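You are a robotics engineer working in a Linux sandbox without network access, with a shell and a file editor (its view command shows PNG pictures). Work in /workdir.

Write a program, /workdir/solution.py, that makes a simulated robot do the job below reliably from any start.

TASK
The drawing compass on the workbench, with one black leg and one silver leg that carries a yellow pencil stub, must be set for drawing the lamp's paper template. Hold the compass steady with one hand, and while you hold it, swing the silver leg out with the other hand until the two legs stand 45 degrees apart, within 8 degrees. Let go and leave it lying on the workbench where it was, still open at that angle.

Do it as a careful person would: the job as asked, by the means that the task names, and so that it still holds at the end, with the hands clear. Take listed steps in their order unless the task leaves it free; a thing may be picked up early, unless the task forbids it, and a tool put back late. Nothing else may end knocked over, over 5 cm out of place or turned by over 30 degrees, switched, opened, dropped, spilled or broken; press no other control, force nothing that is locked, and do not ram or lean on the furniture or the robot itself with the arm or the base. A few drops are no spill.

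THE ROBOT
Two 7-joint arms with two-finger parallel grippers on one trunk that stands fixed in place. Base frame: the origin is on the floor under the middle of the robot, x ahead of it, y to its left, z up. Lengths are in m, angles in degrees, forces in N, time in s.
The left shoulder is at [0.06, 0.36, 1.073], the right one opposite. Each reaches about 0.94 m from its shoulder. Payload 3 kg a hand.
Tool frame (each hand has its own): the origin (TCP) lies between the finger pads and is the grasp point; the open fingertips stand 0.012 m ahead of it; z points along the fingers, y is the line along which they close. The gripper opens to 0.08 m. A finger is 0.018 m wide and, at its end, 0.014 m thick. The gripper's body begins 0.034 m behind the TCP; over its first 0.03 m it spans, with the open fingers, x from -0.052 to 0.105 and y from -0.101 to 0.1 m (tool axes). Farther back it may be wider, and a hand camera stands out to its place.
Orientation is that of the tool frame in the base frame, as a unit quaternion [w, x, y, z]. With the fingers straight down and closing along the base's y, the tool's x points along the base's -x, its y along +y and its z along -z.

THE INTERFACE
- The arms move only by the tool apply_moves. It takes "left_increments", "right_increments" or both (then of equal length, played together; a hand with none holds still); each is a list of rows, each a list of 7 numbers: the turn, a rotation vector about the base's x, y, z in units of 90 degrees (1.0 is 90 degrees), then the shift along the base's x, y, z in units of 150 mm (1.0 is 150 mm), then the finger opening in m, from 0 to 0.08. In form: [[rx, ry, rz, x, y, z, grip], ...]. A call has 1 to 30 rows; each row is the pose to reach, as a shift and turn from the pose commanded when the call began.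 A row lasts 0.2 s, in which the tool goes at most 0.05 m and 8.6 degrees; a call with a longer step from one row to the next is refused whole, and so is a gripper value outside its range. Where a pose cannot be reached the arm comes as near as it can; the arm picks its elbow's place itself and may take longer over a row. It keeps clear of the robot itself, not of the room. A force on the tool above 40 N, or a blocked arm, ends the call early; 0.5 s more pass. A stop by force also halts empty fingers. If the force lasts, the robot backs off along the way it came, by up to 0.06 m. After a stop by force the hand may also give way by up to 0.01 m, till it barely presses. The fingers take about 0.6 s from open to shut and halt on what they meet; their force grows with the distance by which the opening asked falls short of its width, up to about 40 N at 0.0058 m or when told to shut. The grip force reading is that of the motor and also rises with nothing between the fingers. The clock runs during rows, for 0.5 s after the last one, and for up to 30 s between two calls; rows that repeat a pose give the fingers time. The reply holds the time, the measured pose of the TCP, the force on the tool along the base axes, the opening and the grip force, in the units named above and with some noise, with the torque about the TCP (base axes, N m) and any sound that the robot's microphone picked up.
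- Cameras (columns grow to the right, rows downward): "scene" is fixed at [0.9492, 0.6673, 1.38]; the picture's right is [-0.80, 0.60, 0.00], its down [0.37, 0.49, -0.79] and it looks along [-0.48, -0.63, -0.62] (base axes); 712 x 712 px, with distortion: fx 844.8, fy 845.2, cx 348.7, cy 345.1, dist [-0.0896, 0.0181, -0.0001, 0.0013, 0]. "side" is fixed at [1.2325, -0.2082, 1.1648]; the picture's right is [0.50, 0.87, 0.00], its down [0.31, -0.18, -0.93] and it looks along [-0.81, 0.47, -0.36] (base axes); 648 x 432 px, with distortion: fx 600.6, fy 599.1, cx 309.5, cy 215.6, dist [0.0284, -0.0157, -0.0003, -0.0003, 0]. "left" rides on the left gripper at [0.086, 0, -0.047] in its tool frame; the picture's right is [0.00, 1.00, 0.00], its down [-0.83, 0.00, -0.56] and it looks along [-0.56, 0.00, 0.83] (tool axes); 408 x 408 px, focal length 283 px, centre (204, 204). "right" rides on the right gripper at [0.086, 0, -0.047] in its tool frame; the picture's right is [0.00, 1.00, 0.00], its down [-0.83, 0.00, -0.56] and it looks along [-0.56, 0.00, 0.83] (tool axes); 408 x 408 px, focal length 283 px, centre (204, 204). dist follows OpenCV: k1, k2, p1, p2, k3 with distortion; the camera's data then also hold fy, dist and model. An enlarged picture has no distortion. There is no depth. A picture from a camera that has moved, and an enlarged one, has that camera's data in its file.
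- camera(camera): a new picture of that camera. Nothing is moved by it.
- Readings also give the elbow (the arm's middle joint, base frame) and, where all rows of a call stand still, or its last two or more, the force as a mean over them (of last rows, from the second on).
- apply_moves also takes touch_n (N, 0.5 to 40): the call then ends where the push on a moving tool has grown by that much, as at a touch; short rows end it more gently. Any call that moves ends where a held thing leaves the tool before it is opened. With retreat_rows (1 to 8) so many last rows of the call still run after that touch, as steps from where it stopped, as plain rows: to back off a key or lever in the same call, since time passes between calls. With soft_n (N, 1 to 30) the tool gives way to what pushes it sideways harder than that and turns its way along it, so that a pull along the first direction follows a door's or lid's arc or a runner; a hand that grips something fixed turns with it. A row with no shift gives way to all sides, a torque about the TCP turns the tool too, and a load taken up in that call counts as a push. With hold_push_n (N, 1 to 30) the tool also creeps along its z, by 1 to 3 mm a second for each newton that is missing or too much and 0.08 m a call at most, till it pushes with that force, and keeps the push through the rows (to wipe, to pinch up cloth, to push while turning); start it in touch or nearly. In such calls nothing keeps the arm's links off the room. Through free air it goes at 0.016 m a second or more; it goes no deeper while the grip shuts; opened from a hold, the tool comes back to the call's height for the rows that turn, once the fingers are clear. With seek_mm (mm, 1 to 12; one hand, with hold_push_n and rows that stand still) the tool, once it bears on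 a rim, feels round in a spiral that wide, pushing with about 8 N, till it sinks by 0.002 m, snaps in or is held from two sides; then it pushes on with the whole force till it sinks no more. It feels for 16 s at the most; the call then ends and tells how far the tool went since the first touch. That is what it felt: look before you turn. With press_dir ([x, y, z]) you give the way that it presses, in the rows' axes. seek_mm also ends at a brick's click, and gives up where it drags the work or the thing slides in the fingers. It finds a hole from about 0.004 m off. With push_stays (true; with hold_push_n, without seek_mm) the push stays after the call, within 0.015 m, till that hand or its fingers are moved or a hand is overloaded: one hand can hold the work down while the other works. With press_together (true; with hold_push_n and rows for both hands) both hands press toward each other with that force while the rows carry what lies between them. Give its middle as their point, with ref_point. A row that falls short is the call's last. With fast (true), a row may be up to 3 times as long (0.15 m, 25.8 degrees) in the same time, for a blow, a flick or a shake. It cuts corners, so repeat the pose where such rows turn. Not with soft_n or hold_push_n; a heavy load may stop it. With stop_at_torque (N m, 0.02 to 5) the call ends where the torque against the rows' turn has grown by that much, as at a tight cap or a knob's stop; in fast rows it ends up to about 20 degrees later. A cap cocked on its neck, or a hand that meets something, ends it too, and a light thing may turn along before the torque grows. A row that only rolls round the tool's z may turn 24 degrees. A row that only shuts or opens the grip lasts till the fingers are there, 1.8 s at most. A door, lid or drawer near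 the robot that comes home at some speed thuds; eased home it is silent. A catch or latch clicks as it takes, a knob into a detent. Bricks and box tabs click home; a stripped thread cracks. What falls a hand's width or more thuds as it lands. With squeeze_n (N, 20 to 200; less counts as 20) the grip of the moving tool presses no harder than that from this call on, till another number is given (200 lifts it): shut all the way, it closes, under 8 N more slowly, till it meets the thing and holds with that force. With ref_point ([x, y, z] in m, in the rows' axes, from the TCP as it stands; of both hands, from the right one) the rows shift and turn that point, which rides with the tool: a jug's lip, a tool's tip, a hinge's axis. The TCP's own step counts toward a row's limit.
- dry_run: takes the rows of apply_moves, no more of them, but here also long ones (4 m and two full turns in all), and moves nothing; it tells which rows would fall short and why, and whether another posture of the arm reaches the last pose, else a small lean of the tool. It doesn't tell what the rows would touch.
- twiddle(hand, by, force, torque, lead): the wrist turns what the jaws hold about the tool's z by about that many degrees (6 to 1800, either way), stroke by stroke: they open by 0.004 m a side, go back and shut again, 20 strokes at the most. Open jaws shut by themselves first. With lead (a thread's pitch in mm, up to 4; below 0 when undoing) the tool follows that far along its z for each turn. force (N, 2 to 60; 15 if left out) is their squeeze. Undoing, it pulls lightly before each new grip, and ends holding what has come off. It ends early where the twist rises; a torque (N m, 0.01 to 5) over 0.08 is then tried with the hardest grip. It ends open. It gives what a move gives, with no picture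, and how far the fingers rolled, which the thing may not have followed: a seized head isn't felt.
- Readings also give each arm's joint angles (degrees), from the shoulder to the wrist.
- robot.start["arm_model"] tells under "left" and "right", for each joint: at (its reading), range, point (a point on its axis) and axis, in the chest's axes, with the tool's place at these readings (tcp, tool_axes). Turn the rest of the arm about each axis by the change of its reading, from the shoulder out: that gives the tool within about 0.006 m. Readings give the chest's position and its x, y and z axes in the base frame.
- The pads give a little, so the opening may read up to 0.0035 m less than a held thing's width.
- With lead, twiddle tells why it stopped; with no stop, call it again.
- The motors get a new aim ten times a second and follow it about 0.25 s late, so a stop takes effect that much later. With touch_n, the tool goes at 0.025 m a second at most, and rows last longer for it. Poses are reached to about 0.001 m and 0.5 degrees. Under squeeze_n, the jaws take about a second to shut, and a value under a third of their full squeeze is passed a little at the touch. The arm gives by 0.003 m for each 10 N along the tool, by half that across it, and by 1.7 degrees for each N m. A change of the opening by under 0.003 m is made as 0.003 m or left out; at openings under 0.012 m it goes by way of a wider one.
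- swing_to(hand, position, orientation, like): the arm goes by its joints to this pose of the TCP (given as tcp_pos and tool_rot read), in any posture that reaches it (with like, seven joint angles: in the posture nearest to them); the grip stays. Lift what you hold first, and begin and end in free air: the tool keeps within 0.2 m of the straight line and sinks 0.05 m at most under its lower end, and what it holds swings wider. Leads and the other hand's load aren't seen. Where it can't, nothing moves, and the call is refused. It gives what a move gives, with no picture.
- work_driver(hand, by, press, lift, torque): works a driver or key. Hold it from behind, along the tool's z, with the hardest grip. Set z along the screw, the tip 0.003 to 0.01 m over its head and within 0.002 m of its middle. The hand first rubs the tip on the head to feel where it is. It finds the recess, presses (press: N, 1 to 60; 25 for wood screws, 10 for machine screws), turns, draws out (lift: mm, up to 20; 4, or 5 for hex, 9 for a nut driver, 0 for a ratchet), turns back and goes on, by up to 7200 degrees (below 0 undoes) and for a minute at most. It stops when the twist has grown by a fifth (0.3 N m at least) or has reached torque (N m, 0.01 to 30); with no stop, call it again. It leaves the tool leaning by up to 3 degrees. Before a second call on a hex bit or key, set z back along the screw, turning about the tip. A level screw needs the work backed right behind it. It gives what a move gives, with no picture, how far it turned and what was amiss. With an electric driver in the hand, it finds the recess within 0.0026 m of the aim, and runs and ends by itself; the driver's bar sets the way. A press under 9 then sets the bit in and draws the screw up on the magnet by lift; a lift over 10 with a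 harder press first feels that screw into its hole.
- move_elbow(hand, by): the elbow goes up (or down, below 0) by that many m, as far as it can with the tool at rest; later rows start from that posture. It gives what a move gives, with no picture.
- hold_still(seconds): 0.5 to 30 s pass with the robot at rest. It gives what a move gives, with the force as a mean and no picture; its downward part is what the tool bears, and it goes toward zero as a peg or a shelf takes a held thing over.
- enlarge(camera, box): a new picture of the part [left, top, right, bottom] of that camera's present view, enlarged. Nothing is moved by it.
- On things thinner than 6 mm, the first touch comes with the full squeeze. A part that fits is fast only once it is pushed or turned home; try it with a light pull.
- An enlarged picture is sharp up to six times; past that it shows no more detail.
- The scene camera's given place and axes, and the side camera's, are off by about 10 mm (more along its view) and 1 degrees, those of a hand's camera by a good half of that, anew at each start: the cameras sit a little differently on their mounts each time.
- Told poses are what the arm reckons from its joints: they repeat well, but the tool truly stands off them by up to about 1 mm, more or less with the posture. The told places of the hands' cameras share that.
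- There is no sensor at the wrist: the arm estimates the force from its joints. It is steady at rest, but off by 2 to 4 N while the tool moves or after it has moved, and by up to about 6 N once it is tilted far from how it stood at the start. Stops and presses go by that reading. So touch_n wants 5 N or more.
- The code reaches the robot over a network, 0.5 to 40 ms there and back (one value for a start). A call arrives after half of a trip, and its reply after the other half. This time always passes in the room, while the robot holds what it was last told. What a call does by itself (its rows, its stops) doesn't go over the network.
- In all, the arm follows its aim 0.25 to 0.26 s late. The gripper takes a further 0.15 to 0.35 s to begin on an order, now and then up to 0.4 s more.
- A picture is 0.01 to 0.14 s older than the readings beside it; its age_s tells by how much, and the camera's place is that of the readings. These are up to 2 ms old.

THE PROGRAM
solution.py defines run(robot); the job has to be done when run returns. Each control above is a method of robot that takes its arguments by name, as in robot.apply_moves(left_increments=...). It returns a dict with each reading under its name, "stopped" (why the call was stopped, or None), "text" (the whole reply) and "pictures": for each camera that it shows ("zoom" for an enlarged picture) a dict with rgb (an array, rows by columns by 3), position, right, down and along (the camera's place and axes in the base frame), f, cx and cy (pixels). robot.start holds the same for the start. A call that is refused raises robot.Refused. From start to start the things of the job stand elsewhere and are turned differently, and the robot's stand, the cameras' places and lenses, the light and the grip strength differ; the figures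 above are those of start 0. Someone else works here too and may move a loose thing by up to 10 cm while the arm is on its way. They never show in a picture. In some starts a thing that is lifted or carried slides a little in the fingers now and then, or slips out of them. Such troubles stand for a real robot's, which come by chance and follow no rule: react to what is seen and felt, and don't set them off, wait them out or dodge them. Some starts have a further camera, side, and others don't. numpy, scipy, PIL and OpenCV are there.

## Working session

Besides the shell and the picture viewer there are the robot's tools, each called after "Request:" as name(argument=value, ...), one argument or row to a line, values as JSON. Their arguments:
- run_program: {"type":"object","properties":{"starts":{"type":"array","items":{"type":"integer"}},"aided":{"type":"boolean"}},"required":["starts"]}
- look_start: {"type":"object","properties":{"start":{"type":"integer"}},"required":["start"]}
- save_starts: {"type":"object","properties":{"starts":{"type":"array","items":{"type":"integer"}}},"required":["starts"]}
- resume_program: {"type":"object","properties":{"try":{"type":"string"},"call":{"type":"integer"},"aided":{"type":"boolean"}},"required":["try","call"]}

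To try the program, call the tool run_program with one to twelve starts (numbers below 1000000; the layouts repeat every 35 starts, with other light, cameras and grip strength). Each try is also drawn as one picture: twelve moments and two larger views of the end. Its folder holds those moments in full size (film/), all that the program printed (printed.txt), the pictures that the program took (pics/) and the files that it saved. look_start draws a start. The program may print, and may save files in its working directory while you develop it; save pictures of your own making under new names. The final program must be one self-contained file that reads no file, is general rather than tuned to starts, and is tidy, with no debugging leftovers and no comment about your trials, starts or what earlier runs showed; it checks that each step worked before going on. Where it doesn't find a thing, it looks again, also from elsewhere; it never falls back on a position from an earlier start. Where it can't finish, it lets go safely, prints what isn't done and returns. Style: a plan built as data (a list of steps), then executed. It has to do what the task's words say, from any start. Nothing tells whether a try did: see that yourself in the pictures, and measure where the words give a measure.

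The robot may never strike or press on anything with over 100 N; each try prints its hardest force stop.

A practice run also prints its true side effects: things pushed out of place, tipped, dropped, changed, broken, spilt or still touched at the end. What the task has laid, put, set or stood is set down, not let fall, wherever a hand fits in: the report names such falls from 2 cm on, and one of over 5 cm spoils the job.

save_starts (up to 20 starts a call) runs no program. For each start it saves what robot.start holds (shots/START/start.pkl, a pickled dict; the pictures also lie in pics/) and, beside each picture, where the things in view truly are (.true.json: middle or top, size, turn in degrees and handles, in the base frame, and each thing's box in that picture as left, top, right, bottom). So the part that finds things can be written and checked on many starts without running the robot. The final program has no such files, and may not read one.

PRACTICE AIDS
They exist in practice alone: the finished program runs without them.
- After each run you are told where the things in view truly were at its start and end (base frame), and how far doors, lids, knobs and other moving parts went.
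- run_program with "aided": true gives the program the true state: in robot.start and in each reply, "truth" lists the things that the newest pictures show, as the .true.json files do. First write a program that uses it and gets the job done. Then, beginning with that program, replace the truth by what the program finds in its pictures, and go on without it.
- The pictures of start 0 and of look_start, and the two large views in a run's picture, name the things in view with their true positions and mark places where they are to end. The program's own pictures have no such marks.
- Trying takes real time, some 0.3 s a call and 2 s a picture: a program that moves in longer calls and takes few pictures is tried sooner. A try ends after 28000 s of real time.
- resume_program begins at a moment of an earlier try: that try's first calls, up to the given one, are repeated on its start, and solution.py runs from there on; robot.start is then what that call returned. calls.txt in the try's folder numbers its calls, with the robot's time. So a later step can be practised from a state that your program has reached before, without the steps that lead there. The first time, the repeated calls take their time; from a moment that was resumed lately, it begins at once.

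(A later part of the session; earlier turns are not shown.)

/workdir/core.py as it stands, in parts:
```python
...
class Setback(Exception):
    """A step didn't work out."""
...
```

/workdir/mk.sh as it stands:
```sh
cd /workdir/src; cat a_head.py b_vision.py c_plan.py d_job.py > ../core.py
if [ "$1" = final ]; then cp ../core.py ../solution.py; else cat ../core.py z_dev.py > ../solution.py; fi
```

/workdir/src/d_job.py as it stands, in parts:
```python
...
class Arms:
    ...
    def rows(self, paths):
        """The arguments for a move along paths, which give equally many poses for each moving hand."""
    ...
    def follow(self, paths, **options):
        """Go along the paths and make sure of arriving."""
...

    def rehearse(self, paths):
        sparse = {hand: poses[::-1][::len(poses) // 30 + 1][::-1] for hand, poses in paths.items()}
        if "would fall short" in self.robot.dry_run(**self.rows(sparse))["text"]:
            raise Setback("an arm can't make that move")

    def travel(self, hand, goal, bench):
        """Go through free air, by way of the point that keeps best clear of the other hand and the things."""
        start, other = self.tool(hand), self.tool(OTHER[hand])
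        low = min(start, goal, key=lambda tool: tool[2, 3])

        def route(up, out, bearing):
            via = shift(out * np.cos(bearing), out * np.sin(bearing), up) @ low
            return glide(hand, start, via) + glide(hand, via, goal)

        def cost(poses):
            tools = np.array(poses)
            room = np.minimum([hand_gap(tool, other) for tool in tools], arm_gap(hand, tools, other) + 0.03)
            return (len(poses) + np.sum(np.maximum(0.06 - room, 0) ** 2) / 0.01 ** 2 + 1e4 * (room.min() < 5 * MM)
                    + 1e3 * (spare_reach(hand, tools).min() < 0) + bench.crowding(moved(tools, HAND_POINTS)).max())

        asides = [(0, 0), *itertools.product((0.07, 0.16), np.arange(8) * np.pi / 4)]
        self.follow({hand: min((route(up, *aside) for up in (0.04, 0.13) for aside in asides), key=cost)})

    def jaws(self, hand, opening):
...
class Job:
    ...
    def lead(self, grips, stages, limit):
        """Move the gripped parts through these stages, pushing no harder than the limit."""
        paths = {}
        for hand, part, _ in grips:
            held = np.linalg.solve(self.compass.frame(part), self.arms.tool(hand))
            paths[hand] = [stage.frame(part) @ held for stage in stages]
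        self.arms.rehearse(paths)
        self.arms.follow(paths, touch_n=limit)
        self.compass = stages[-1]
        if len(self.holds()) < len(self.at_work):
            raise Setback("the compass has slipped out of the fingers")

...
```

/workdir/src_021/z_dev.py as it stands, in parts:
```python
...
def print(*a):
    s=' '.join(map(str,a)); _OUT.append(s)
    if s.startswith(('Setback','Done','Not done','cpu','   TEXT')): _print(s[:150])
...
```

View /workdir/runs/027_start459/film.png

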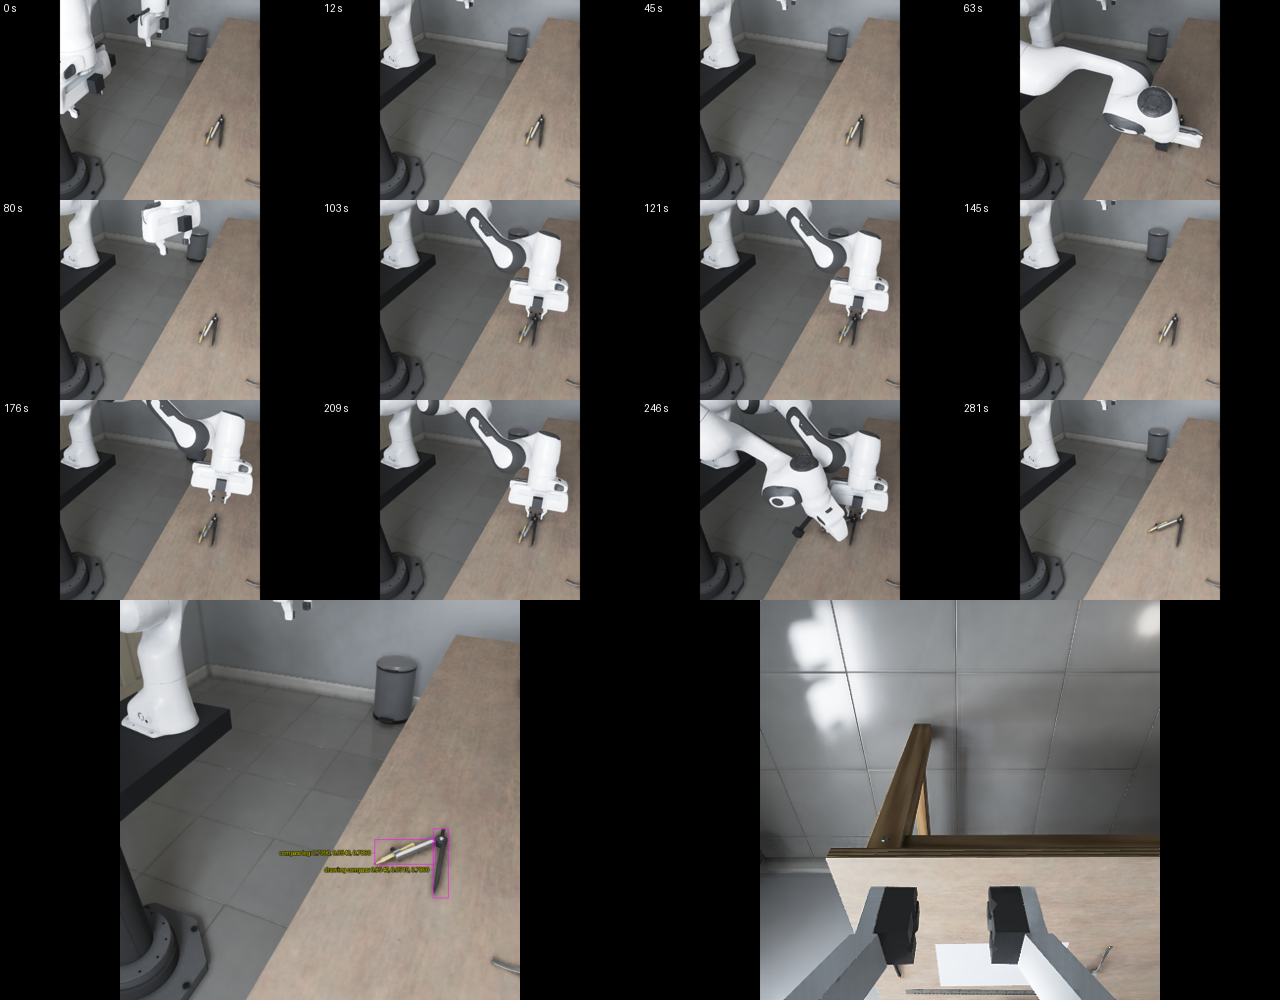

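View /workdir/runs/027_start528/film.png

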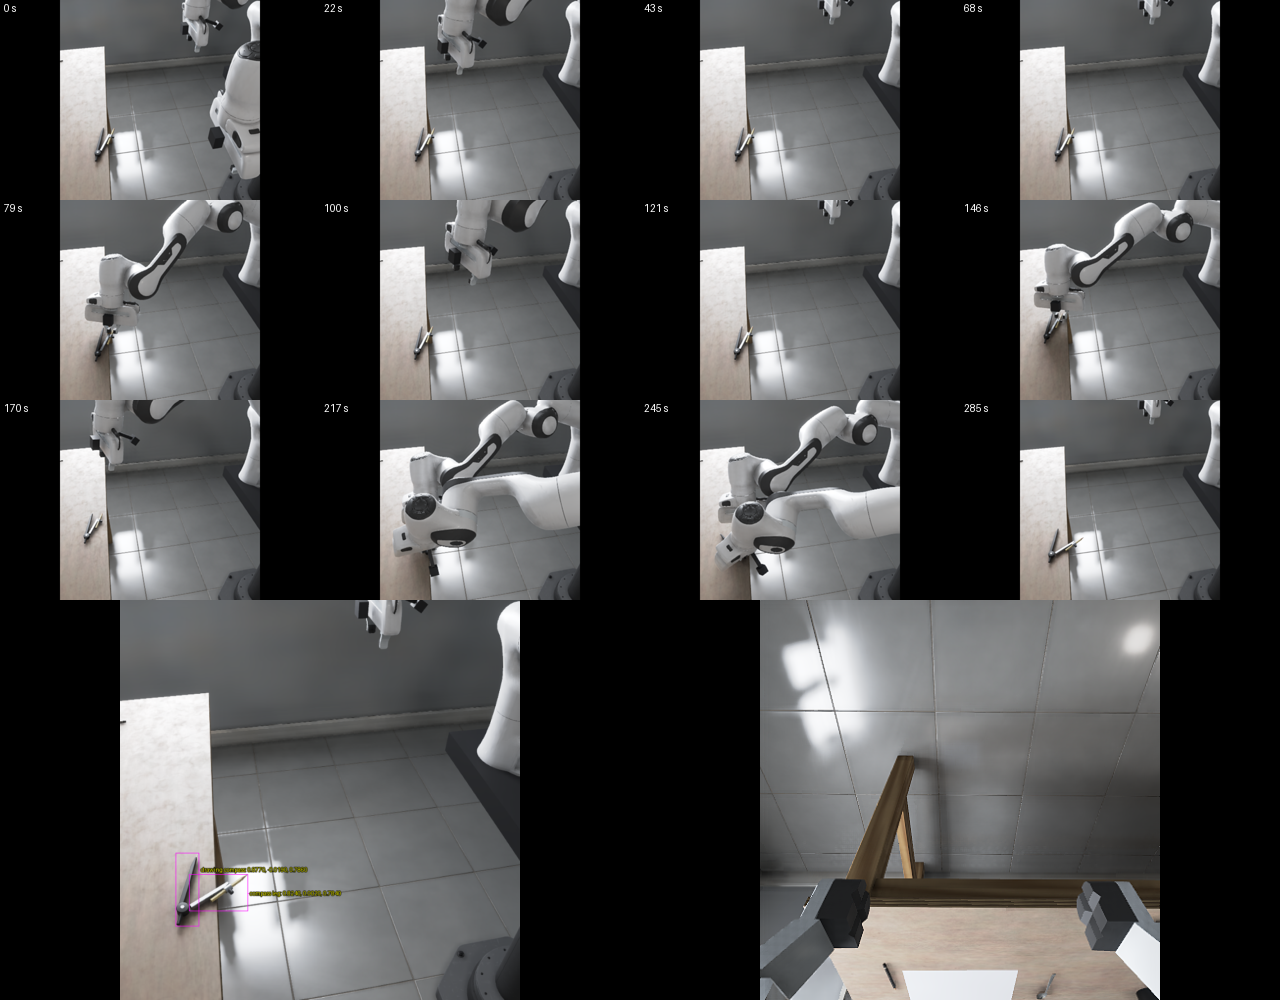

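```bash
cd /workdir && cut -c1-40 runs/027_start459/calls.txt | paste - - - - - | head -30; echo; cut -c1-40 runs/027_start528/calls.txt | paste - - - - - | head -14; cat src/z_dev.py; python3 tp.py 4
```

```text
1 3.5 s apply_moves	2 5.8 s apply_moves	3 5.8 s camera	4 9.1 s apply_moves	5 11.4 s apply_moves
6 11.4 s camera	7 11.8 s camera	8 23.8 s apply_moves	9 23.8 s camera	10 25.7 s apply_moves
11 25.8 s camera	12 27.4 s apply_moves	13 27.5 s camera	14 37.8 s enlarge	15 44.8 s apply_moves
16 51.6 s apply_moves	17 51.7 s camera	18 54.9 s apply_moves	19 57.1 s apply_moves	20 58.1 s apply_moves
21 59.6 s apply_moves	22 60.6 s apply_moves	23 62.6 s apply_moves	24 62.6 s dry_run	25 64.2 s apply_moves
26 66.2 s apply_moves	27 68.5 s apply_moves	28 74.5 s apply_moves	29 78.4 s apply_moves	30 78.4 s camera
31 80.5 s apply_moves	32 80.5 s camera	33 82.3 s apply_moves	34 82.3 s camera	35 84.6 s enlarge
36 91.8 s apply_moves	37 97.5 s apply_moves	38 97.5 s camera	39 100.7 s apply_moves	40 103.4 s apply_moves
41 104.3 s apply_moves	42 105.8 s apply_moves	43 106.7 s apply_moves	44 108.7 s apply_moves	45 113.5 s apply_moves
46 118.7 s apply_moves	47 120.6 s apply_moves	48 122.7 s apply_moves	49 127.9 s apply_moves	50 131.8 s apply_moves
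51 131.9 s camera	52 133.8 s apply_moves	53 133.9 s camera	54 135.6 s apply_moves	55 135.6 s camera
56 137.7 s enlarge	57 144.7 s apply_moves	58 150.4 s apply_moves	59 150.5 s camera	60 153.5 s apply_moves
61 156.2 s apply_moves	62 157.1 s apply_moves	63 158.6 s apply_moves	64 159.6 s apply_moves	65 161.5 s apply_moves
66 166.3 s apply_moves	67 171.5 s apply_moves	68 173.4 s apply_moves	69 175.6 s apply_moves	70 180.8 s apply_moves
71 184.6 s apply_moves	72 184.7 s camera	73 186.7 s apply_moves	74 186.8 s camera	75 188.6 s apply_moves
76 188.7 s camera	77 191.1 s enlarge	78 197.8 s apply_moves	79 203.5 s apply_moves	80 203.5 s camera
81 206.6 s apply_moves	82 209.3 s apply_moves	83 210.3 s apply_moves	84 211.8 s apply_moves	85 212.8 s apply_moves
86 214.8 s apply_moves	87 220.5 s apply_moves	88 220.6 s camera	89 223.7 s apply_moves	90 226.4 s apply_moves
91 227.4 s apply_moves	92 228.7 s apply_moves	93 229.6 s apply_moves	94 231.6 s apply_moves	95 231.6 s dry_run
96 233.7 s apply_moves	97 233.8 s dry_run	98 235.9 s apply_moves	99 235.9 s dry_run	100 238.1 s apply_moves
101 238.1 s dry_run	102 240.2 s apply_moves	103 240.3 s dry_run	104 242.4 s apply_moves	105 242.4 s dry_run
106 244.6 s apply_moves	107 246.5 s apply_moves	108 248.6 s apply_moves	109 253.8 s apply_moves	110 253.8 s dry_run
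111 255.4 s apply_moves	112 257.2 s apply_moves	113 259.5 s apply_moves	114 264.7 s apply_moves	115 268.4 s apply_moves
116 268.4 s camera	117 270.6 s apply_moves	118 270.7 s camera	119 272.4 s apply_moves	120 272.5 s camera
121 274.6 s enlarge	122 281.5 s apply_moves			

1 3.1 s apply_moves	2 5.2 s apply_moves	3 5.2 s camera	4 7.8 s apply_moves	5 10.0 s apply_moves
6 10.0 s camera	7 10.3 s camera	8 22.5 s apply_moves	9 22.5 s camera	10 24.5 s apply_moves
11 24.5 s camera	12 26.2 s apply_moves	13 26.2 s camera	14 36.3 s enlarge	15 43.0 s apply_moves
16 47.2 s apply_moves	17 47.2 s camera	18 49.4 s apply_moves	19 49.4 s camera	20 51.4 s apply_moves
21 51.4 s camera	22 60.8 s enlarge	23 67.6 s apply_moves	24 73.3 s apply_moves	25 73.3 s camera
26 76.5 s apply_moves	27 78.9 s apply_moves	28 79.8 s apply_moves	29 81.4 s apply_moves	30 82.3 s apply_moves
31 84.0 s apply_moves	32 84.0 s dry_run	33 85.1 s apply_moves	34 85.1 s dry_run	35 86.5 s apply_moves
36 88.4 s apply_moves	37 90.7 s apply_moves	38 95.7 s apply_moves	39 100.0 s apply_moves	40 100.0 s camera
41 102.0 s apply_moves	42 102.0 s camera	43 103.8 s apply_moves	44 103.8 s camera	45 113.5 s enlarge
46 120.7 s apply_moves	47 126.2 s apply_moves	48 126.2 s camera	49 129.3 s apply_moves	50 131.9 s apply_moves
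51 132.8 s apply_moves	52 134.2 s apply_moves	53 135.2 s apply_moves	54 137.1 s apply_moves	55 137.1 s dry_run
56 138.2 s apply_moves	57 138.2 s dry_run	58 142.5 s apply_moves	59 144.2 s apply_moves	60 146.1 s apply_moves
61 148.2 s apply_moves	62 153.0 s apply_moves	63 156.9 s apply_moves	64 156.9 s camera	65 158.9 s apply_moves
66 158.9 s camera	67 160.8 s apply_moves	68 160.8 s camera	69 170.0 s enlarge	70 176.7 s apply_moves


# ======== development wrapper
import pickle as _pk, time as _tm
_LOG=[]; _T={}; _OUT=[]
_print=print
def print(*a):
    s=' '.join(map(str,a)); _OUT.append(s)
    if s.startswith(('Setback','Done','Not done','cpu','   TEXT')): _print(s[:150])
def _truth():
    if 'compass leg' not in _T: return None
    l=_T['compass leg']; return Compass(l['pivot'][0],l['pivot'][1],0.78,_T['drawing compass']['yaw'],l['now'])
def _err(c):
    t=_truth()
    if t is None or c is None: return None
    d=np.linalg.solve(t.frame('body'),c.frame('body'))[:3,3]*1e3
    return np.round([*d,wrap(c.yaw-t.yaw),c.angle-t.angle],1).tolist()
class _R:
    def __init__(s,r): s._r=r; s.start=r.start; s.Refused=r.Refused; s._note('start',r.start)
    def _note(s,n,r):
        for t in r.get('truth',[]) or []: _T[t['name']]=t
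        for k,p in (r.get('pictures') or {}).items():
            if n!='start': _LOG.append(('pic',k,p,_truth()))
    def __getattr__(s,n):
        f=getattr(s._r,n)
        def g(**k):
            r=f(**k); s._note(n,r)
            if n=='dry_run' and 'short' in r['text']: print('   dry:',r['text'][:300])
            if n=='apply_moves':
                if r['stopped'] and k.get('touch_n')!=5: print('   stopped:',r['stopped'])
                if 'ound' in r['text'] or 'hud' in r['text']: print('   TEXT',[l for l in r['text'].split('\n') if 'ound' in l or 'hud' in l])
            return r
        return g
def _g(x):
    if isinstance(x,Grip): return f"{x.hand[0]}:{x.part}:{'out' if STYLES[x.style][0] else 'in'}{STYLES[x.style][1]}{'c%d'%STYLES[x.style][2] if STYLES[x.style][2] else ''}"
    if isinstance(x,Compass): return '(%.3f %.3f %.0f %.0f)'%(*x.middle()[:2],x.yaw,x.angle)
    return str(x)
def _wrap(cls,name,after):
    f=getattr(cls,name)
    def g(self,*a,**k):
        r=f(self,*a,**k); after(self,r,*a); return r
    setattr(cls,name,g)
def _state(j):
    r=j.arms.reading
    return f"t={r['clock']} w={r['left_gripper_width']},{r['right_gripper_width']} g={r['left_grasp_force']},{r['right_grasp_force']} Mz={r['left_moment'][2]},{r['right_moment'][2]} true={_g(_truth())} err={_err(j.compass)}"
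_wrap(Job,'lead',lambda j,r,g,st,lim:(lim>15 or len(st)==1) and print('    lead',round(j.compass.angle,1),_state(j)))
for _n in ('take','catch','slide','carry','leave','secure'): _wrap(Job,_n,lambda j,r,*a,_n=_n:print(' ',_n,*map(_g,a),_state(j)))
_wrap(Job,'survey',lambda j,r:print('survey',_g(j.compass),'err',_err(j.compass),'edge',np.round(j.bench.edge[0],3),np.round(j.bench.inward[1],2),'inside',round(j.bench.inside(j.compass.balance_point()),3),'things',len(j.bench.things),'t',j.arms.reading['clock']))
_wrap(Job,'plan',lambda j,r:print('plan',[(s[0],*map(_g,s[1:])) for s in r]))
_wrap(Job,'retreat',lambda j,r:print('retreat',[(s[0],*map(_g,s[1:])) for s in r]))
_wrap(Arms,'jaws',lambda a,r,h,o:o==0 and print('    shut',a.width(h)))
_wrap(Job,'feel_bench',lambda j,r,g:print('    feel',round(r*1e3,1)))
_wrap(Arms,'look',lambda a,r,h:_LOG.append(('look',h,a.tool(h),a.tool(OTHER[h]),a.width(h),a.mounts[h].error.copy())))
_fit=fit
def fit(views,guess,doubt,*a):
    r=_fit(views,guess,doubt,*a); doubt[0]<0.05 and _LOG.append(('fit',len(views),tuple(guess),doubt,r[0],tuple(r[1])))
    if doubt[0]<0.05: print('    fit',len(views),'score',round(r[0],2),'guess',_err(guess),'->',_err(r[1]) or _g(r[1]))
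    return r
_find=find
def find(views,*a):
    r=_find(views,*a); print('    find',len(views),round(r[0],2),_err(r[1])); return r
_run=run
def run(robot):
    try: _run(_R(robot))
    finally:
        _pk.dump([tuple(tuple(y) if isinstance(y,Compass) else y for y in x) for x in _LOG],open('log.pkl','wb')); print('cpu',round(_tm.process_time())); open('dev.txt','w').write('\n'.join(_OUT)+'\n')
4 [0.86 0.05] -84.0 take r:leg:in31c5 slide (-20 0 0) leave r cost 129 t 0.4
4 [0.86 0.05] -84.0 take l:body:out14 slide (-40 0 0) take r:leg:out19 swing r:leg:out19 secure l:body:out14 leave l slide (0 0 0) leave r cost 194 t 0.3
```

```bash
cd /workdir && cp solution.py solution_027.py && cat > solution.py <<'EOF'
def run(robot):
    s = robot.start
    print(s.get("text"))
    for h in ("left", "right"):
        print(h, s[h + "_tcp_pos"], s[h + "_tool_rot"], s.get(h + "_joint angles"))
EOF
```

```text
(no output)
```

Request:
resume_program(
  try="027_start459",
  call=44,
)

```text
start 459: the program ran to its end; ended at 109 s after 0 calls; force stops 0; side effects: compass is still touched; picture: runs/028_start459/film.png
truly, at the start (base frame, m): drawing compass middle [0.858, 0.051, 0.786], turned -84.0 degrees; compass leg middle [0.836, 0.033, 0.786], turned to 12.0 degrees (shut 0.0, open 75.0)
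truly, at the end (base frame, m): drawing compass middle [0.835, 0.048, 0.786], turned -84.0 degrees; compass leg middle [0.813, 0.031, 0.786], turned to 12.0 degrees (shut 0.0, open 75.0); small powder cup middle [1.073, 0.178, 0.796], turned -90.0 degrees; pipe lamp body middle [1.058, 0.31, 0.836], turned -114.0 degrees; teaspoon middle [1.03, -0.115, 0.787], turned -8.0 degrees
truly, parts that move: compass leg turns from 0 (shut) to 75 (open) degrees: 12 at the start, 12 to 12 on the way, 12 at the end
clock: 108.7
left_tcp_pos: [0.8273, 0.1208, 0.7946]
left_tool_rot: [0.089, 0.662, 0.739, -0.081]
left_force: [1.1, -2.2, -0.2]
left_mean force: [1.1, -2.18, -0.13]
left_moment: [0.37, 0.19, -0.11]
left_gripper_width: 0.0052
left_grasp_force: 41.6
left_joint angles: [10.8, 68.9, 8.0, 51.4, 6.9, 55.4, -74.0]
left_elbow: [0.3759, 0.2881, 1.1111]
right_tcp_pos: [0.4203, -0.4498, 1.06]
right_tool_rot: [0.002, 0.0, 1.0, 0.0]
right_force: [0.8, -1.1, 0.8]
right_mean force: [0.87, -1.06, 0.81]
right_moment: [0.15, 0.19, -0.06]
right_gripper_width: 0.0236
right_grasp_force: 0.0
right_joint angles: [-1.3, -31.6, -12.0, 150.7, -7.1, 60.3, -8.1]
right_elbow: [-0.037, -0.375, 1.3849]
left joints allow a turn about the tool's z of: [140.0, -200.0]
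chest position: [-0.0002, 0.0001, 1.0729]
chest axes: [[1.0, 0.0, 0.0], [0.0, 1.0, 0.0], [0.0, 0.0, 1.0]]
left [0.8273, 0.1208, 0.7946] [0.089, 0.662, 0.739, -0.081] [10.8, 68.9, 8.0, 51.4, 6.9, 55.4, -74.0]
right [0.4203, -0.4498, 1.06] [0.002, 0.0, 1.0, 0.0] [-1.3, -31.6, -12.0, 150.7, -7.1, 60.3, -8.1]
```

Request:
resume_program(
  try="027_start459",
  call=45,
)

```text
start 459: the program ran to its end; ended at 113 s after 0 calls; force stops 0; side effects: compass is still touched; picture: runs/029_start459/film.png
truly, at the start (base frame, m): drawing compass middle [0.858, 0.051, 0.786], turned -84.0 degrees; compass leg middle [0.836, 0.033, 0.786], turned to 12.0 degrees (shut 0.0, open 75.0)
truly, at the end (base frame, m): drawing compass middle [0.836, 0.048, 0.786], turned -84.0 degrees; compass leg middle [0.813, 0.031, 0.786], turned to 12.0 degrees (shut 0.0, open 75.0); teaspoon middle [1.03, -0.115, 0.787], turned -8.0 degrees
truly, parts that move: compass leg turns from 0 (shut) to 75 (open) degrees: 12 at the start, 12 to 12 on the way, 12 at the end
clock: 113.5
left_tcp_pos: [0.8275, 0.1211, 0.7946]
left_tool_rot: [0.089, 0.662, 0.739, -0.081]
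left_force: [0.6, -1.3, -0.9]
left_moment: [0.33, 0.13, -0.1]
left_gripper_width: 0.0052
left_grasp_force: 41.7
left_joint angles: [10.8, 68.9, 8.0, 51.4, 6.9, 55.4, -74.0]
left_elbow: [0.3759, 0.2879, 1.1099]
right_tcp_pos: [0.6699, 0.0419, 0.9872]
right_tool_rot: [0.116, -0.643, 0.751, 0.1]
right_force: [2.2, -0.1, -1.6]
right_moment: [0.17, 0.44, 0.09]
right_gripper_width: 0.0236
right_grasp_force: 0.0
right_joint angles: [23.6, 31.3, 8.9, 90.6, 12.1, 47.7, -57.6]
right_elbow: [0.2689, -0.2541, 1.3009]
right hand out of reach, approached as far as the arm can: row 20 (row 20: the arm would meet the other arm; short by 0.019 m and 3.0 degrees)
right joints allow a turn about the tool's z of: [40.0, -20.0]
chest position: [-0.0001, 0.0002, 1.0729]
chest axes: [[1.0, 0.0001, 0.0], [-0.0001, 1.0, 0.0], [0.0, 0.0, 1.0]]
left [0.8275, 0.1211, 0.7946] [0.089, 0.662, 0.739, -0.081] [10.8, 68.9, 8.0, 51.4, 6.9, 55.4, -74.0]
right [0.6699, 0.0419, 0.9872] [0.116, -0.643, 0.751, 0.1] [23.6, 31.3, 8.9, 90.6, 12.1, 47.7, -57.6]
```

Request:
resume_program(
  try="027_start459",
  call=46,
)

```text
start 459: the program ran to its end; ended at 119 s after 0 calls; force stops 0; side effects: compass is still touched; picture: runs/030_start459/film.png
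truly, at the start (base frame, m): drawing compass middle [0.858, 0.051, 0.786], turned -84.0 degrees; compass leg middle [0.836, 0.033, 0.786], turned to 12.0 degrees (shut 0.0, open 75.0)
truly, at the end (base frame, m): drawing compass middle [0.836, 0.048, 0.786], turned -84.0 degrees; compass leg middle [0.813, 0.031, 0.786], turned to 12.0 degrees (shut 0.0, open 75.0); teaspoon middle [1.03, -0.115, 0.787], turned -8.0 degrees
truly, parts that move: compass leg turns from 0 (shut) to 75 (open) degrees: 12 at the start, 12 to 12 on the way, 12 at the end
clock: 118.7
left_tcp_pos: [0.8274, 0.1208, 0.7946]
left_tool_rot: [0.089, 0.662, 0.739, -0.081]
left_force: [-0.6, -1.5, -0.7]
left_moment: [0.42, 0.03, -0.15]
left_gripper_width: 0.0051
left_grasp_force: 41.7
left_joint angles: [10.8, 68.9, 8.0, 51.4, 6.8, 55.4, -74.0]
left_elbow: [0.3759, 0.2879, 1.1099]
right_tcp_pos: [0.4191, -0.4499, 1.061]
right_tool_rot: [-0.003, 0.001, 1.0, -0.002]
right_force: [0.6, -0.7, -1.0]
right_moment: [0.08, 0.19, -0.11]
right_gripper_width: 0.0236
right_grasp_force: 0.0
right_joint angles: [-1.6, -31.5, -11.6, 150.4, -7.2, 61.0, -7.9]
right_elbow: [-0.0371, -0.3741, 1.3849]
right joints allow a turn about the tool's z of: [180.0, -250.0]
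chest position: [-0.0002, 0.0001, 1.0729]
chest axes: [[1.0, -0.0001, 0.0], [0.0001, 1.0, 0.0], [0.0, 0.0, 1.0]]
left [0.8274, 0.1208, 0.7946] [0.089, 0.662, 0.739, -0.081] [10.8, 68.9, 8.0, 51.4, 6.8, 55.4, -74.0]
right [0.4191, -0.4499, 1.061] [-0.003, 0.001, 1.0, -0.002] [-1.6, -31.5, -11.6, 150.4, -7.2, 61.0, -7.9]
```

```bash
cd /workdir && cp solution_027.py solution.py && cmp solution.py core.py && echo restored
```

```text
restored
```

```bash
cd /workdir && python3 - <<'EOF'
def sub(path, old, new):
    s = open(path).read()
    assert s.count(old) == 1, (path, old, s.count(old))
    open(path, "w").write(s.replace(old, new))
sub("src/d_job.py",
"""    def rehearse(self, paths):
        sparse = {hand: poses[::-1][::len(poses) // 30 + 1][::-1] for hand, poses in paths.items()}
        if "would fall short" in self.robot.dry_run(**self.rows(sparse))["text"]:
            raise Setback("an arm can't make that move")
""",
"""    def can_follow(self, paths):
        sparse = {hand: poses[::-1][::len(poses) // 30 + 1][::-1] for hand, poses in paths.items()}
        return "would fall short" not in self.robot.dry_run(**self.rows(sparse))["text"]
""")
sub("src/d_job.py",
"""        self.follow({hand: min((route(up, *aside) for up in (0.04, 0.13) for aside in asides), key=cost)})
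""",
"""        routes = sorted((route(up, *aside) for up in (0.04, 0.13) for aside in asides), key=cost)
        self.follow({hand: next((poses for poses in routes[:10] if self.can_follow({hand: poses})), routes[0])})
""")
sub("src/d_job.py",
"""        self.arms.rehearse(paths)
""",
"""        if not self.arms.can_follow(paths):
            raise Setback("an arm can't make that move")
""")
EOF
grep -n rehearse src/*.py; sh mk.sh; cat rs.sh
```

```text
for d in /workdir/runs/$1; do echo "== $(basename $d)"; grep -E "${2:-.}" $d/dev.txt | cut -c1-${3:-200}; done
```

Request:
run_program(
  starts=[459,424,494,529,463,461],
  aided=true,
)

```text
start 459: the program ran to its end; ended at 173 s after 87 calls; force stops 0; side effects: none; picture: runs/031_start459/film.png
truly, at the start (base frame, m): drawing compass middle [0.858, 0.051, 0.786], turned -84.0 degrees; compass leg middle [0.836, 0.033, 0.786], turned to 12.0 degrees (shut 0.0, open 75.0)
truly, at the end (base frame, m): drawing compass middle [0.855, 0.05, 0.786], turned -86.0 degrees; compass leg middle [0.8, 0.054, 0.786], turned to 43.2 degrees (shut 0.0, open 75.0)
truly, parts that move: compass leg turns from 0 (shut) to 75 (open) degrees: 12 at the start, 11.6 to 43.2 on the way, 43.2 at the end
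Done: the compass lies in its place, open at 43 degrees.
cpu 38

start 424: the program ran to its end; ended at 172 s after 88 calls; force stops 0; side effects: none; picture: runs/031_start424/film.png
truly, at the start (base frame, m): drawing compass middle [0.858, 0.051, 0.786], turned -84.0 degrees; compass leg middle [0.836, 0.033, 0.786], turned to 12.0 degrees (shut 0.0, open 75.0)
truly, at the end (base frame, m): drawing compass middle [0.856, 0.053, 0.786], turned -83.0 degrees; compass leg middle [0.799, 0.056, 0.786], turned to 45.3 degrees (shut 0.0, open 75.0)
truly, parts that move: compass leg turns from 0 (shut) to 75 (open) degrees: 12 at the start, 12 to 45.3 on the way, 45.3 at the end
Done: the compass lies in its place, open at 45 degrees.
cpu 38

start 494: the program ran to its end; ended at 174 s after 88 calls; force stops 0; side effects: none; picture: runs/031_start494/film.png
truly, at the start (base frame, m): drawing compass middle [0.858, 0.051, 0.786], turned -84.0 degrees; compass leg middle [0.836, 0.033, 0.786], turned to 12.0 degrees (shut 0.0, open 75.0)
truly, at the end (base frame, m): drawing compass middle [0.861, 0.048, 0.786], turned -83.0 degrees; compass leg middle [0.802, 0.052, 0.786], turned to 46.7 degrees (shut 0.0, open 75.0)
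truly, parts that move: compass leg turns from 0 (shut) to 75 (open) degrees: 12 at the start, 12 to 46.8 on the way, 46.7 at the end
Done: the compass lies in its place, open at 47 degrees.
cpu 38

start 529: the program ran to its end; ended at 172 s after 88 calls; force stops 0; side effects: none; picture: runs/031_start529/film.png
truly, at the start (base frame, m): drawing compass middle [0.858, 0.051, 0.786], turned -84.0 degrees; compass leg middle [0.836, 0.033, 0.786], turned to 12.0 degrees (shut 0.0, open 75.0)
truly, at the end (base frame, m): drawing compass middle [0.86, 0.047, 0.786], turned -83.0 degrees; compass leg middle [0.801, 0.051, 0.786], turned to 46.8 degrees (shut 0.0, open 75.0)
truly, parts that move: compass leg turns from 0 (shut) to 75 (open) degrees: 12 at the start, 11.8 to 46.8 on the way, 46.8 at the end
Done: the compass lies in its place, open at 47 degrees.
cpu 38

start 463: the program ran to its end; ended at 182 s after 89 calls; force stops 0; side effects: none; picture: runs/031_start463/film.png
truly, at the start (base frame, m): drawing compass middle [0.82, -0.017, 0.786], turned 99.0 degrees; compass leg middle [0.842, 0.001, 0.786], turned to 12.0 degrees (shut 0.0, open 75.0)
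truly, at the end (base frame, m): drawing compass middle [0.823, -0.018, 0.786], turned 90.0 degrees; compass leg middle [0.88, -0.028, 0.786], turned to 46.4 degrees (shut 0.0, open 75.0)
truly, parts that move: compass leg turns from 0 (shut) to 75 (open) degrees: 12 at the start, 11.5 to 46.4 on the way, 46.4 at the end
Done: the compass lies in its place, open at 47 degrees.
cpu 39

start 461: the program ran to its end; ended at 143 s after 71 calls; force stops 0; side effects: none; picture: runs/031_start461/film.png
truly, at the start (base frame, m): drawing compass middle [0.784, 0.172, 0.786], turned 157.0 degrees; compass leg middle [0.78, 0.2, 0.786], turned to 12.0 degrees (shut 0.0, open 75.0); teaspoon middle [0.93, -0.115, 0.787], turned -8.0 degrees; paper sheet middle [0.955, -0.35, 0.78], its own corners [[0.847, -0.203, 0.78], [0.853, -0.5, 0.78], [1.063, -0.497, 0.78], [1.057, -0.2, 0.78]], 100% lying open
truly, at the end (base frame, m): drawing compass middle [0.787, 0.173, 0.786], turned 168.0 degrees; compass leg middle [0.813, 0.229, 0.786], turned to 49.5 degrees (shut 0.0, open 75.0)
truly, parts that move: compass leg turns from 0 (shut) to 75 (open) degrees: 12 at the start, 12 to 49.5 on the way, 49.5 at the end
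Done: the compass lies in its place, open at 50 degrees.
cpu 32
```

```bash
cd /workdir && sh rs.sh '031_*' 'dry:|^plan' 330
```

```text
== 031_start424
plan [('take', 'r:leg:in31c5'), ('slide', '(0.837 0.051 276 12)', 'r:leg:in31c5'), ('leave', 'right')]
plan [('take', 'l:body:out14'), ('slide', '(0.816 0.053 277 12)', 'l:body:out14'), ('take', 'r:leg:out19'), ('swing', 'r:leg:out19'), ('secure', 'l:body:out14', 'r:leg:out19'), ('leave', 'left'), ('slide', '(0.857 0.051 276 45)', 'r:leg:out19'), ('leave', 'right')]
plan []
== 031_start459
plan [('take', 'r:leg:in31c5'), ('slide', '(0.837 0.048 275 12)', 'r:leg:in31c5'), ('leave', 'right')]
plan [('take', 'l:body:out14'), ('take', 'r:leg:out19'), ('swing', 'r:leg:out19'), ('secure', 'l:body:out14', 'r:leg:out19'), ('leave', 'left'), ('slide', '(0.857 0.048 275 45)', 'r:leg:out19'), ('leave', 'right')]
   dry: right hand would fall short: row 20, 21, 22, 23, 24, 25, 26, 27, 28 (row 20: the arm would meet the other arm; short by 0.017 m and 3.0 degrees; another posture of the arm reaches the last pose)
plan []
== 031_start461
plan [('take', 'l:leg:out19'), ('slide', '(0.645 0.133 137 11)', 'l:leg:out19'), ('take', 'r:body:out14'), ('swing', 'l:leg:out19'), ('secure', 'r:body:out14', 'l:leg:out19'), ('leave', 'right'), ('slide', '(0.785 0.173 165 45)', 'l:leg:out19'), ('leave', 'left')]
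plan []
== 031_start463
plan [('take', 'r:body:out8c5'), ('slide', '(0.802 -0.017 99 13)', 'r:body:out8c5'), ('leave', 'right')]
plan [('take', 'r:body:out14'), ('slide', '(0.723 -0.016 129 12)', 'r:body:out14'), ('take', 'l:leg:out19'), ('swing', 'l:leg:out19'), ('secure', 'r:body:out14', 'l:leg:out19'), ('leave', 'left'), ('slide', '(0.822 -0.017 91 45)', 'r:body:out14'), ('leave', 'right')]
plan []
== 031_start494
plan [('take', 'r:leg:in31c5'), ('slide', '(0.839 0.047 276 12)', 'r:leg:in31c5'), ('leave', 'right')]
plan [('take', 'l:body:out14'), ('slide', '(0.820 0.044 276 12)', 'l:body:out14'), ('take', 'r:leg:out19'), ('swing', 'r:leg:out19'), ('secure', 'l:body:out14', 'r:leg:out19'), ('leave', 'left'), ('slide', '(0.859 0.047 276 45)', 'r:leg:out19'), ('leave', 'right')]
plan []
== 031_start529
plan [('take', 'r:leg:in31c5'), ('slide', '(0.840 0.047 276 12)', 'r:leg:in31c5'), ('leave', 'right')]
plan [('take', 'l:body:out14'), ('slide', '(0.821 0.044 275 12)', 'l:body:out14'), ('take', 'r:leg:out19'), ('swing', 'r:leg:out19'), ('secure', 'l:body:out14', 'r:leg:out19'), ('leave', 'left'), ('slide', '(0.860 0.047 276 45)', 'r:leg:out19'), ('leave', 'right')]
plan []
```

```bash
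cd /workdir && sh mk.sh final && cp solution.py solution_final.py && diff solution_024.py solution.py; awk 'length>120{print FILENAME": "FNR}' solution.py; grep -c '' solution.py; grep -n 'truth\|open(\|pickle\|_LOG' solution.py
```

```text
491a492,494
>         def off_compass(points):
>             return norm(points[:, None] - compass.skeleton()).min(1)
> 
495c498,500
<         own = norm(things[:, None] - compass.skeleton()).min(1, initial=1.0) < 0.02
---
>         # What is seen in line with the compass belongs to it, whatever height was matched.
>         in_line = views[0].on_level(views[0].project(things), compass.z + 6 * MM)
>         own = (off_compass(things) < 0.02) | (off_compass(in_line) < 0.015)
901a907,908
>         if stopped:
>             raise Setback(f"a move ended early ({stopped})")
905,906c912,913
<             if stopped or norm(miss[:3, 3]) > leeway or np.degrees(rotation_of(miss).magnitude()) > 4:
<                 raise Setback(f"the {hand} hand didn't arrive ({stopped or 'it fell short'})")
---
>             if norm(miss[:3, 3]) > leeway or np.degrees(rotation_of(miss).magnitude()) > 4:
>                 raise Setback(f"the {hand} hand fell short")
915c922
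<     def rehearse(self, paths):
---
>     def can_follow(self, paths):
917,918c924
<         if "would fall short" in self.robot.dry_run(**self.rows(sparse))["text"]:
<             raise Setback("an arm can't make that move")
---
>         return "would fall short" not in self.robot.dry_run(**self.rows(sparse))["text"]
936c942,943
<         self.follow({hand: min((route(up, *aside) for up in (0.04, 0.13) for aside in asides), key=cost)})
---
>         routes = sorted((route(up, *aside) for up in (0.04, 0.13) for aside in asides), key=cost)
>         self.follow({hand: next((poses for poses in routes[:10] if self.can_follow({hand: poses})), routes[0])})
1122c1129,1130
<         self.arms.rehearse(paths)
---
>         if not self.arms.can_follow(paths):
>             raise Setback("an arm can't make that move")
1263
```

Request:
run_program(
  starts=[600,601,602,603,604,605,606,607,608,609,610,611],
  aided=false,
)

```text
start 600: the program ran to its end; ended at 121 s after 63 calls; force stops 0; side effects: none; picture: runs/032_start600/film.png
truly, at the start (base frame, m): drawing compass middle [0.678, 0.147, 0.786], turned -52.0 degrees; compass leg middle [0.668, 0.121, 0.786], turned to 12.0 degrees (shut 0.0, open 75.0)
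truly, at the end (base frame, m): drawing compass middle [0.688, 0.147, 0.786], turned -53.0 degrees; compass leg middle [0.638, 0.12, 0.786], turned to 45.1 degrees (shut 0.0, open 75.0)
truly, parts that move: compass leg turns from 0 (shut) to 75 (open) degrees: 12 at the start, 11.9 to 45.1 on the way, 45.1 at the end
Done: the compass lies in its place, open at 46 degrees.

start 601: the program ran to its end; ended at 142 s after 69 calls; force stops 0; side effects: none; picture: runs/032_start601/film.png
truly, at the start (base frame, m): drawing compass middle [0.784, 0.172, 0.786], turned 157.0 degrees; compass leg middle [0.78, 0.2, 0.786], turned to 12.0 degrees (shut 0.0, open 75.0)
truly, at the end (base frame, m): drawing compass middle [0.787, 0.174, 0.786], turned 168.0 degrees; compass leg middle [0.811, 0.228, 0.786], turned to 47.7 degrees (shut 0.0, open 75.0)
truly, parts that move: compass leg turns from 0 (shut) to 75 (open) degrees: 12 at the start, 12 to 47.8 on the way, 47.7 at the end
Done: the compass lies in its place, open at 48 degrees.

start 602: the program ran to its end; ended at 144 s after 69 calls; force stops 0; side effects: none; picture: runs/032_start602/film.png
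truly, at the start (base frame, m): drawing compass middle [0.702, 0.253, 0.786], turned -173.0 degrees; compass leg middle [0.684, 0.275, 0.786], turned to 12.0 degrees (shut 0.0, open 75.0)
truly, at the end (base frame, m): drawing compass middle [0.704, 0.254, 0.786], turned -174.0 degrees; compass leg middle [0.707, 0.31, 0.786], turned to 43.9 degrees (shut 0.0, open 75.0)
truly, parts that move: compass leg turns from 0 (shut) to 75 (open) degrees: 12 at the start, 11.9 to 43.9 on the way, 43.9 at the end
Done: the compass lies in its place, open at 44 degrees.

start 603: the program ran to its end; ended at 191 s after 89 calls; force stops 0; side effects: none; picture: runs/032_start603/film.png
truly, at the start (base frame, m): drawing compass middle [0.82, -0.017, 0.786], turned 99.0 degrees; compass leg middle [0.842, 0.001, 0.786], turned to 12.0 degrees (shut 0.0, open 75.0)
truly, at the end (base frame, m): drawing compass middle [0.819, -0.013, 0.786], turned 89.0 degrees; compass leg middle [0.874, -0.021, 0.786], turned to 43.1 degrees (shut 0.0, open 75.0)
truly, parts that move: compass leg turns from 0 (shut) to 75 (open) degrees: 12 at the start, 11.7 to 43.1 on the way, 43.1 at the end
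Done: the compass lies in its place, open at 44 degrees.

start 604: the program ran to its end; ended at 293 s after 145 calls; force stops 0; side effects: none; picture: runs/032_start604/film.png
truly, at the start (base frame, m): drawing compass middle [0.872, 0.078, 0.786], turned -39.0 degrees; compass leg middle [0.869, 0.049, 0.786], turned to 12.0 degrees (shut 0.0, open 75.0)
truly, at the end (base frame, m): drawing compass middle [0.878, 0.078, 0.786], turned -39.0 degrees; compass leg middle [0.838, 0.04, 0.786], turned to 43.6 degrees (shut 0.0, open 75.0)
truly, parts that move: compass leg turns from 0 (shut) to 75 (open) degrees: 12 at the start, 12 to 43.6 on the way, 43.6 at the end
Setback: the hold on the stem gives too much.
Setback: the hold on the stem gives too much.
Done: the compass lies in its place, open at 45 degrees.

start 605: the program ran to its end; ended at 134 s after 67 calls; force stops 0; side effects: none; picture: runs/032_start605/film.png
truly, at the start (base frame, m): drawing compass middle [0.701, 0.287, 0.786], turned 7.0 degrees; compass leg middle [0.719, 0.265, 0.786], turned to 12.0 degrees (shut 0.0, open 75.0)
truly, at the end (base frame, m): drawing compass middle [0.704, 0.289, 0.786], turned 8.0 degrees; compass leg middle [0.701, 0.23, 0.786], turned to 47.0 degrees (shut 0.0, open 75.0)
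truly, parts that move: compass leg turns from 0 (shut) to 75 (open) degrees: 12 at the start, 12 to 47.3 on the way, 47 at the end
Done: the compass lies in its place, open at 47 degrees.

start 606: the program ran to its end; ended at 145 s after 67 calls; force stops 0; side effects: none; picture: runs/032_start606/film.png
truly, at the start (base frame, m): drawing compass middle [0.773, 0.11, 0.786], turned -171.0 degrees; compass leg middle [0.755, 0.131, 0.786], turned to 12.0 degrees (shut 0.0, open 75.0); pipe lamp body middle [1.008, 0.31, 0.836], turned -114.0 degrees
truly, at the end (base frame, m): drawing compass middle [0.782, 0.109, 0.786], turned -172.0 degrees; compass leg middle [0.783, 0.167, 0.786], turned to 45.4 degrees (shut 0.0, open 75.0)
truly, parts that move: compass leg turns from 0 (shut) to 75 (open) degrees: 12 at the start, 12 to 45.4 on the way, 45.4 at the end
Done: the compass lies in its place, open at 45 degrees.

start 607: the program ran to its end; ended at 136 s after 66 calls; force stops 0; side effects: none; picture: runs/032_start607/film.png
truly, at the start (base frame, m): drawing compass middle [0.723, -0.108, 0.786], turned 7.0 degrees; compass leg middle [0.741, -0.13, 0.786], turned to 12.0 degrees (shut 0.0, open 75.0); pencil middle [0.847, -0.535, 0.784], turned 4.0 degrees
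truly, at the end (base frame, m): drawing compass middle [0.722, -0.103, 0.786], turned 6.0 degrees; compass leg middle [0.719, -0.16, 0.786], turned to 45.0 degrees (shut 0.0, open 75.0)
truly, parts that move: compass leg turns from 0 (shut) to 75 (open) degrees: 12 at the start, 12 to 45 on the way, 45 at the end
Done: the compass lies in its place, open at 45 degrees.

start 608: the program ran to its end; ended at 134 s after 65 calls; force stops 0; side effects: none; picture: runs/032_start608/film.png
truly, at the start (base frame, m): drawing compass middle [0.772, -0.044, 0.786], turned -132.0 degrees; compass leg middle [0.744, -0.039, 0.786], turned to 12.0 degrees (shut 0.0, open 75.0)
truly, at the end (base frame, m): drawing compass middle [0.776, -0.044, 0.786], turned -131.0 degrees; compass leg middle [0.74, 0.002, 0.786], turned to 47.1 degrees (shut 0.0, open 75.0)
truly, parts that move: compass leg turns from 0 (shut) to 75 (open) degrees: 12 at the start, 12 to 47.1 on the way, 47.1 at the end
Done: the compass lies in its place, open at 48 degrees.

start 609: the program ran to its end; ended at 133 s after 65 calls; force stops 0; side effects: none; picture: runs/032_start609/film.png
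truly, at the start (base frame, m): drawing compass middle [0.668, 0.113, 0.786], turned -172.0 degrees; compass leg middle [0.65, 0.135, 0.786], turned to 12.0 degrees (shut 0.0, open 75.0)
truly, at the end (base frame, m): drawing compass middle [0.673, 0.113, 0.786], turned -172.0 degrees; compass leg middle [0.674, 0.17, 0.786], turned to 45.3 degrees (shut 0.0, open 75.0)
truly, parts that move: compass leg turns from 0 (shut) to 75 (open) degrees: 12 at the start, 12 to 45.3 on the way, 45.3 at the end
Done: the compass lies in its place, open at 45 degrees.

start 610: the program ran to its end; ended at 132 s after 63 calls; force stops 0; side effects: none; picture: runs/032_start610/film.png
truly, at the start (base frame, m): drawing compass middle [0.706, -0.105, 0.786], turned 142.0 degrees; compass leg middle [0.709, -0.077, 0.786], turned to 12.0 degrees (shut 0.0, open 75.0)
truly, at the end (base frame, m): drawing compass middle [0.704, -0.103, 0.786], turned 141.0 degrees; compass leg middle [0.744, -0.064, 0.786], turned to 43.4 degrees (shut 0.0, open 75.0)
truly, parts that move: compass leg turns from 0 (shut) to 75 (open) degrees: 12 at the start, 11.8 to 43.4 on the way, 43.4 at the end
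Done: the compass lies in its place, open at 44 degrees.

start 611: the program ran to its end; ended at 147 s after 67 calls; force stops 0; side effects: none; picture: runs/032_start611/film.png
truly, at the start (base frame, m): drawing compass middle [0.871, -0.038, 0.786], turned -12.0 degrees; compass leg middle [0.881, -0.065, 0.786], turned to 12.0 degrees (shut 0.0, open 75.0)
truly, at the end (base frame, m): drawing compass middle [0.871, -0.037, 0.786], turned -11.0 degrees; compass leg middle [0.85, -0.09, 0.786], turned to 45.5 degrees (shut 0.0, open 75.0)
truly, parts that move: compass leg turns from 0 (shut) to 75 (open) degrees: 12 at the start, 12 to 45.5 on the way, 45.5 at the end
Done: the compass lies in its place, open at 46 degrees.
```

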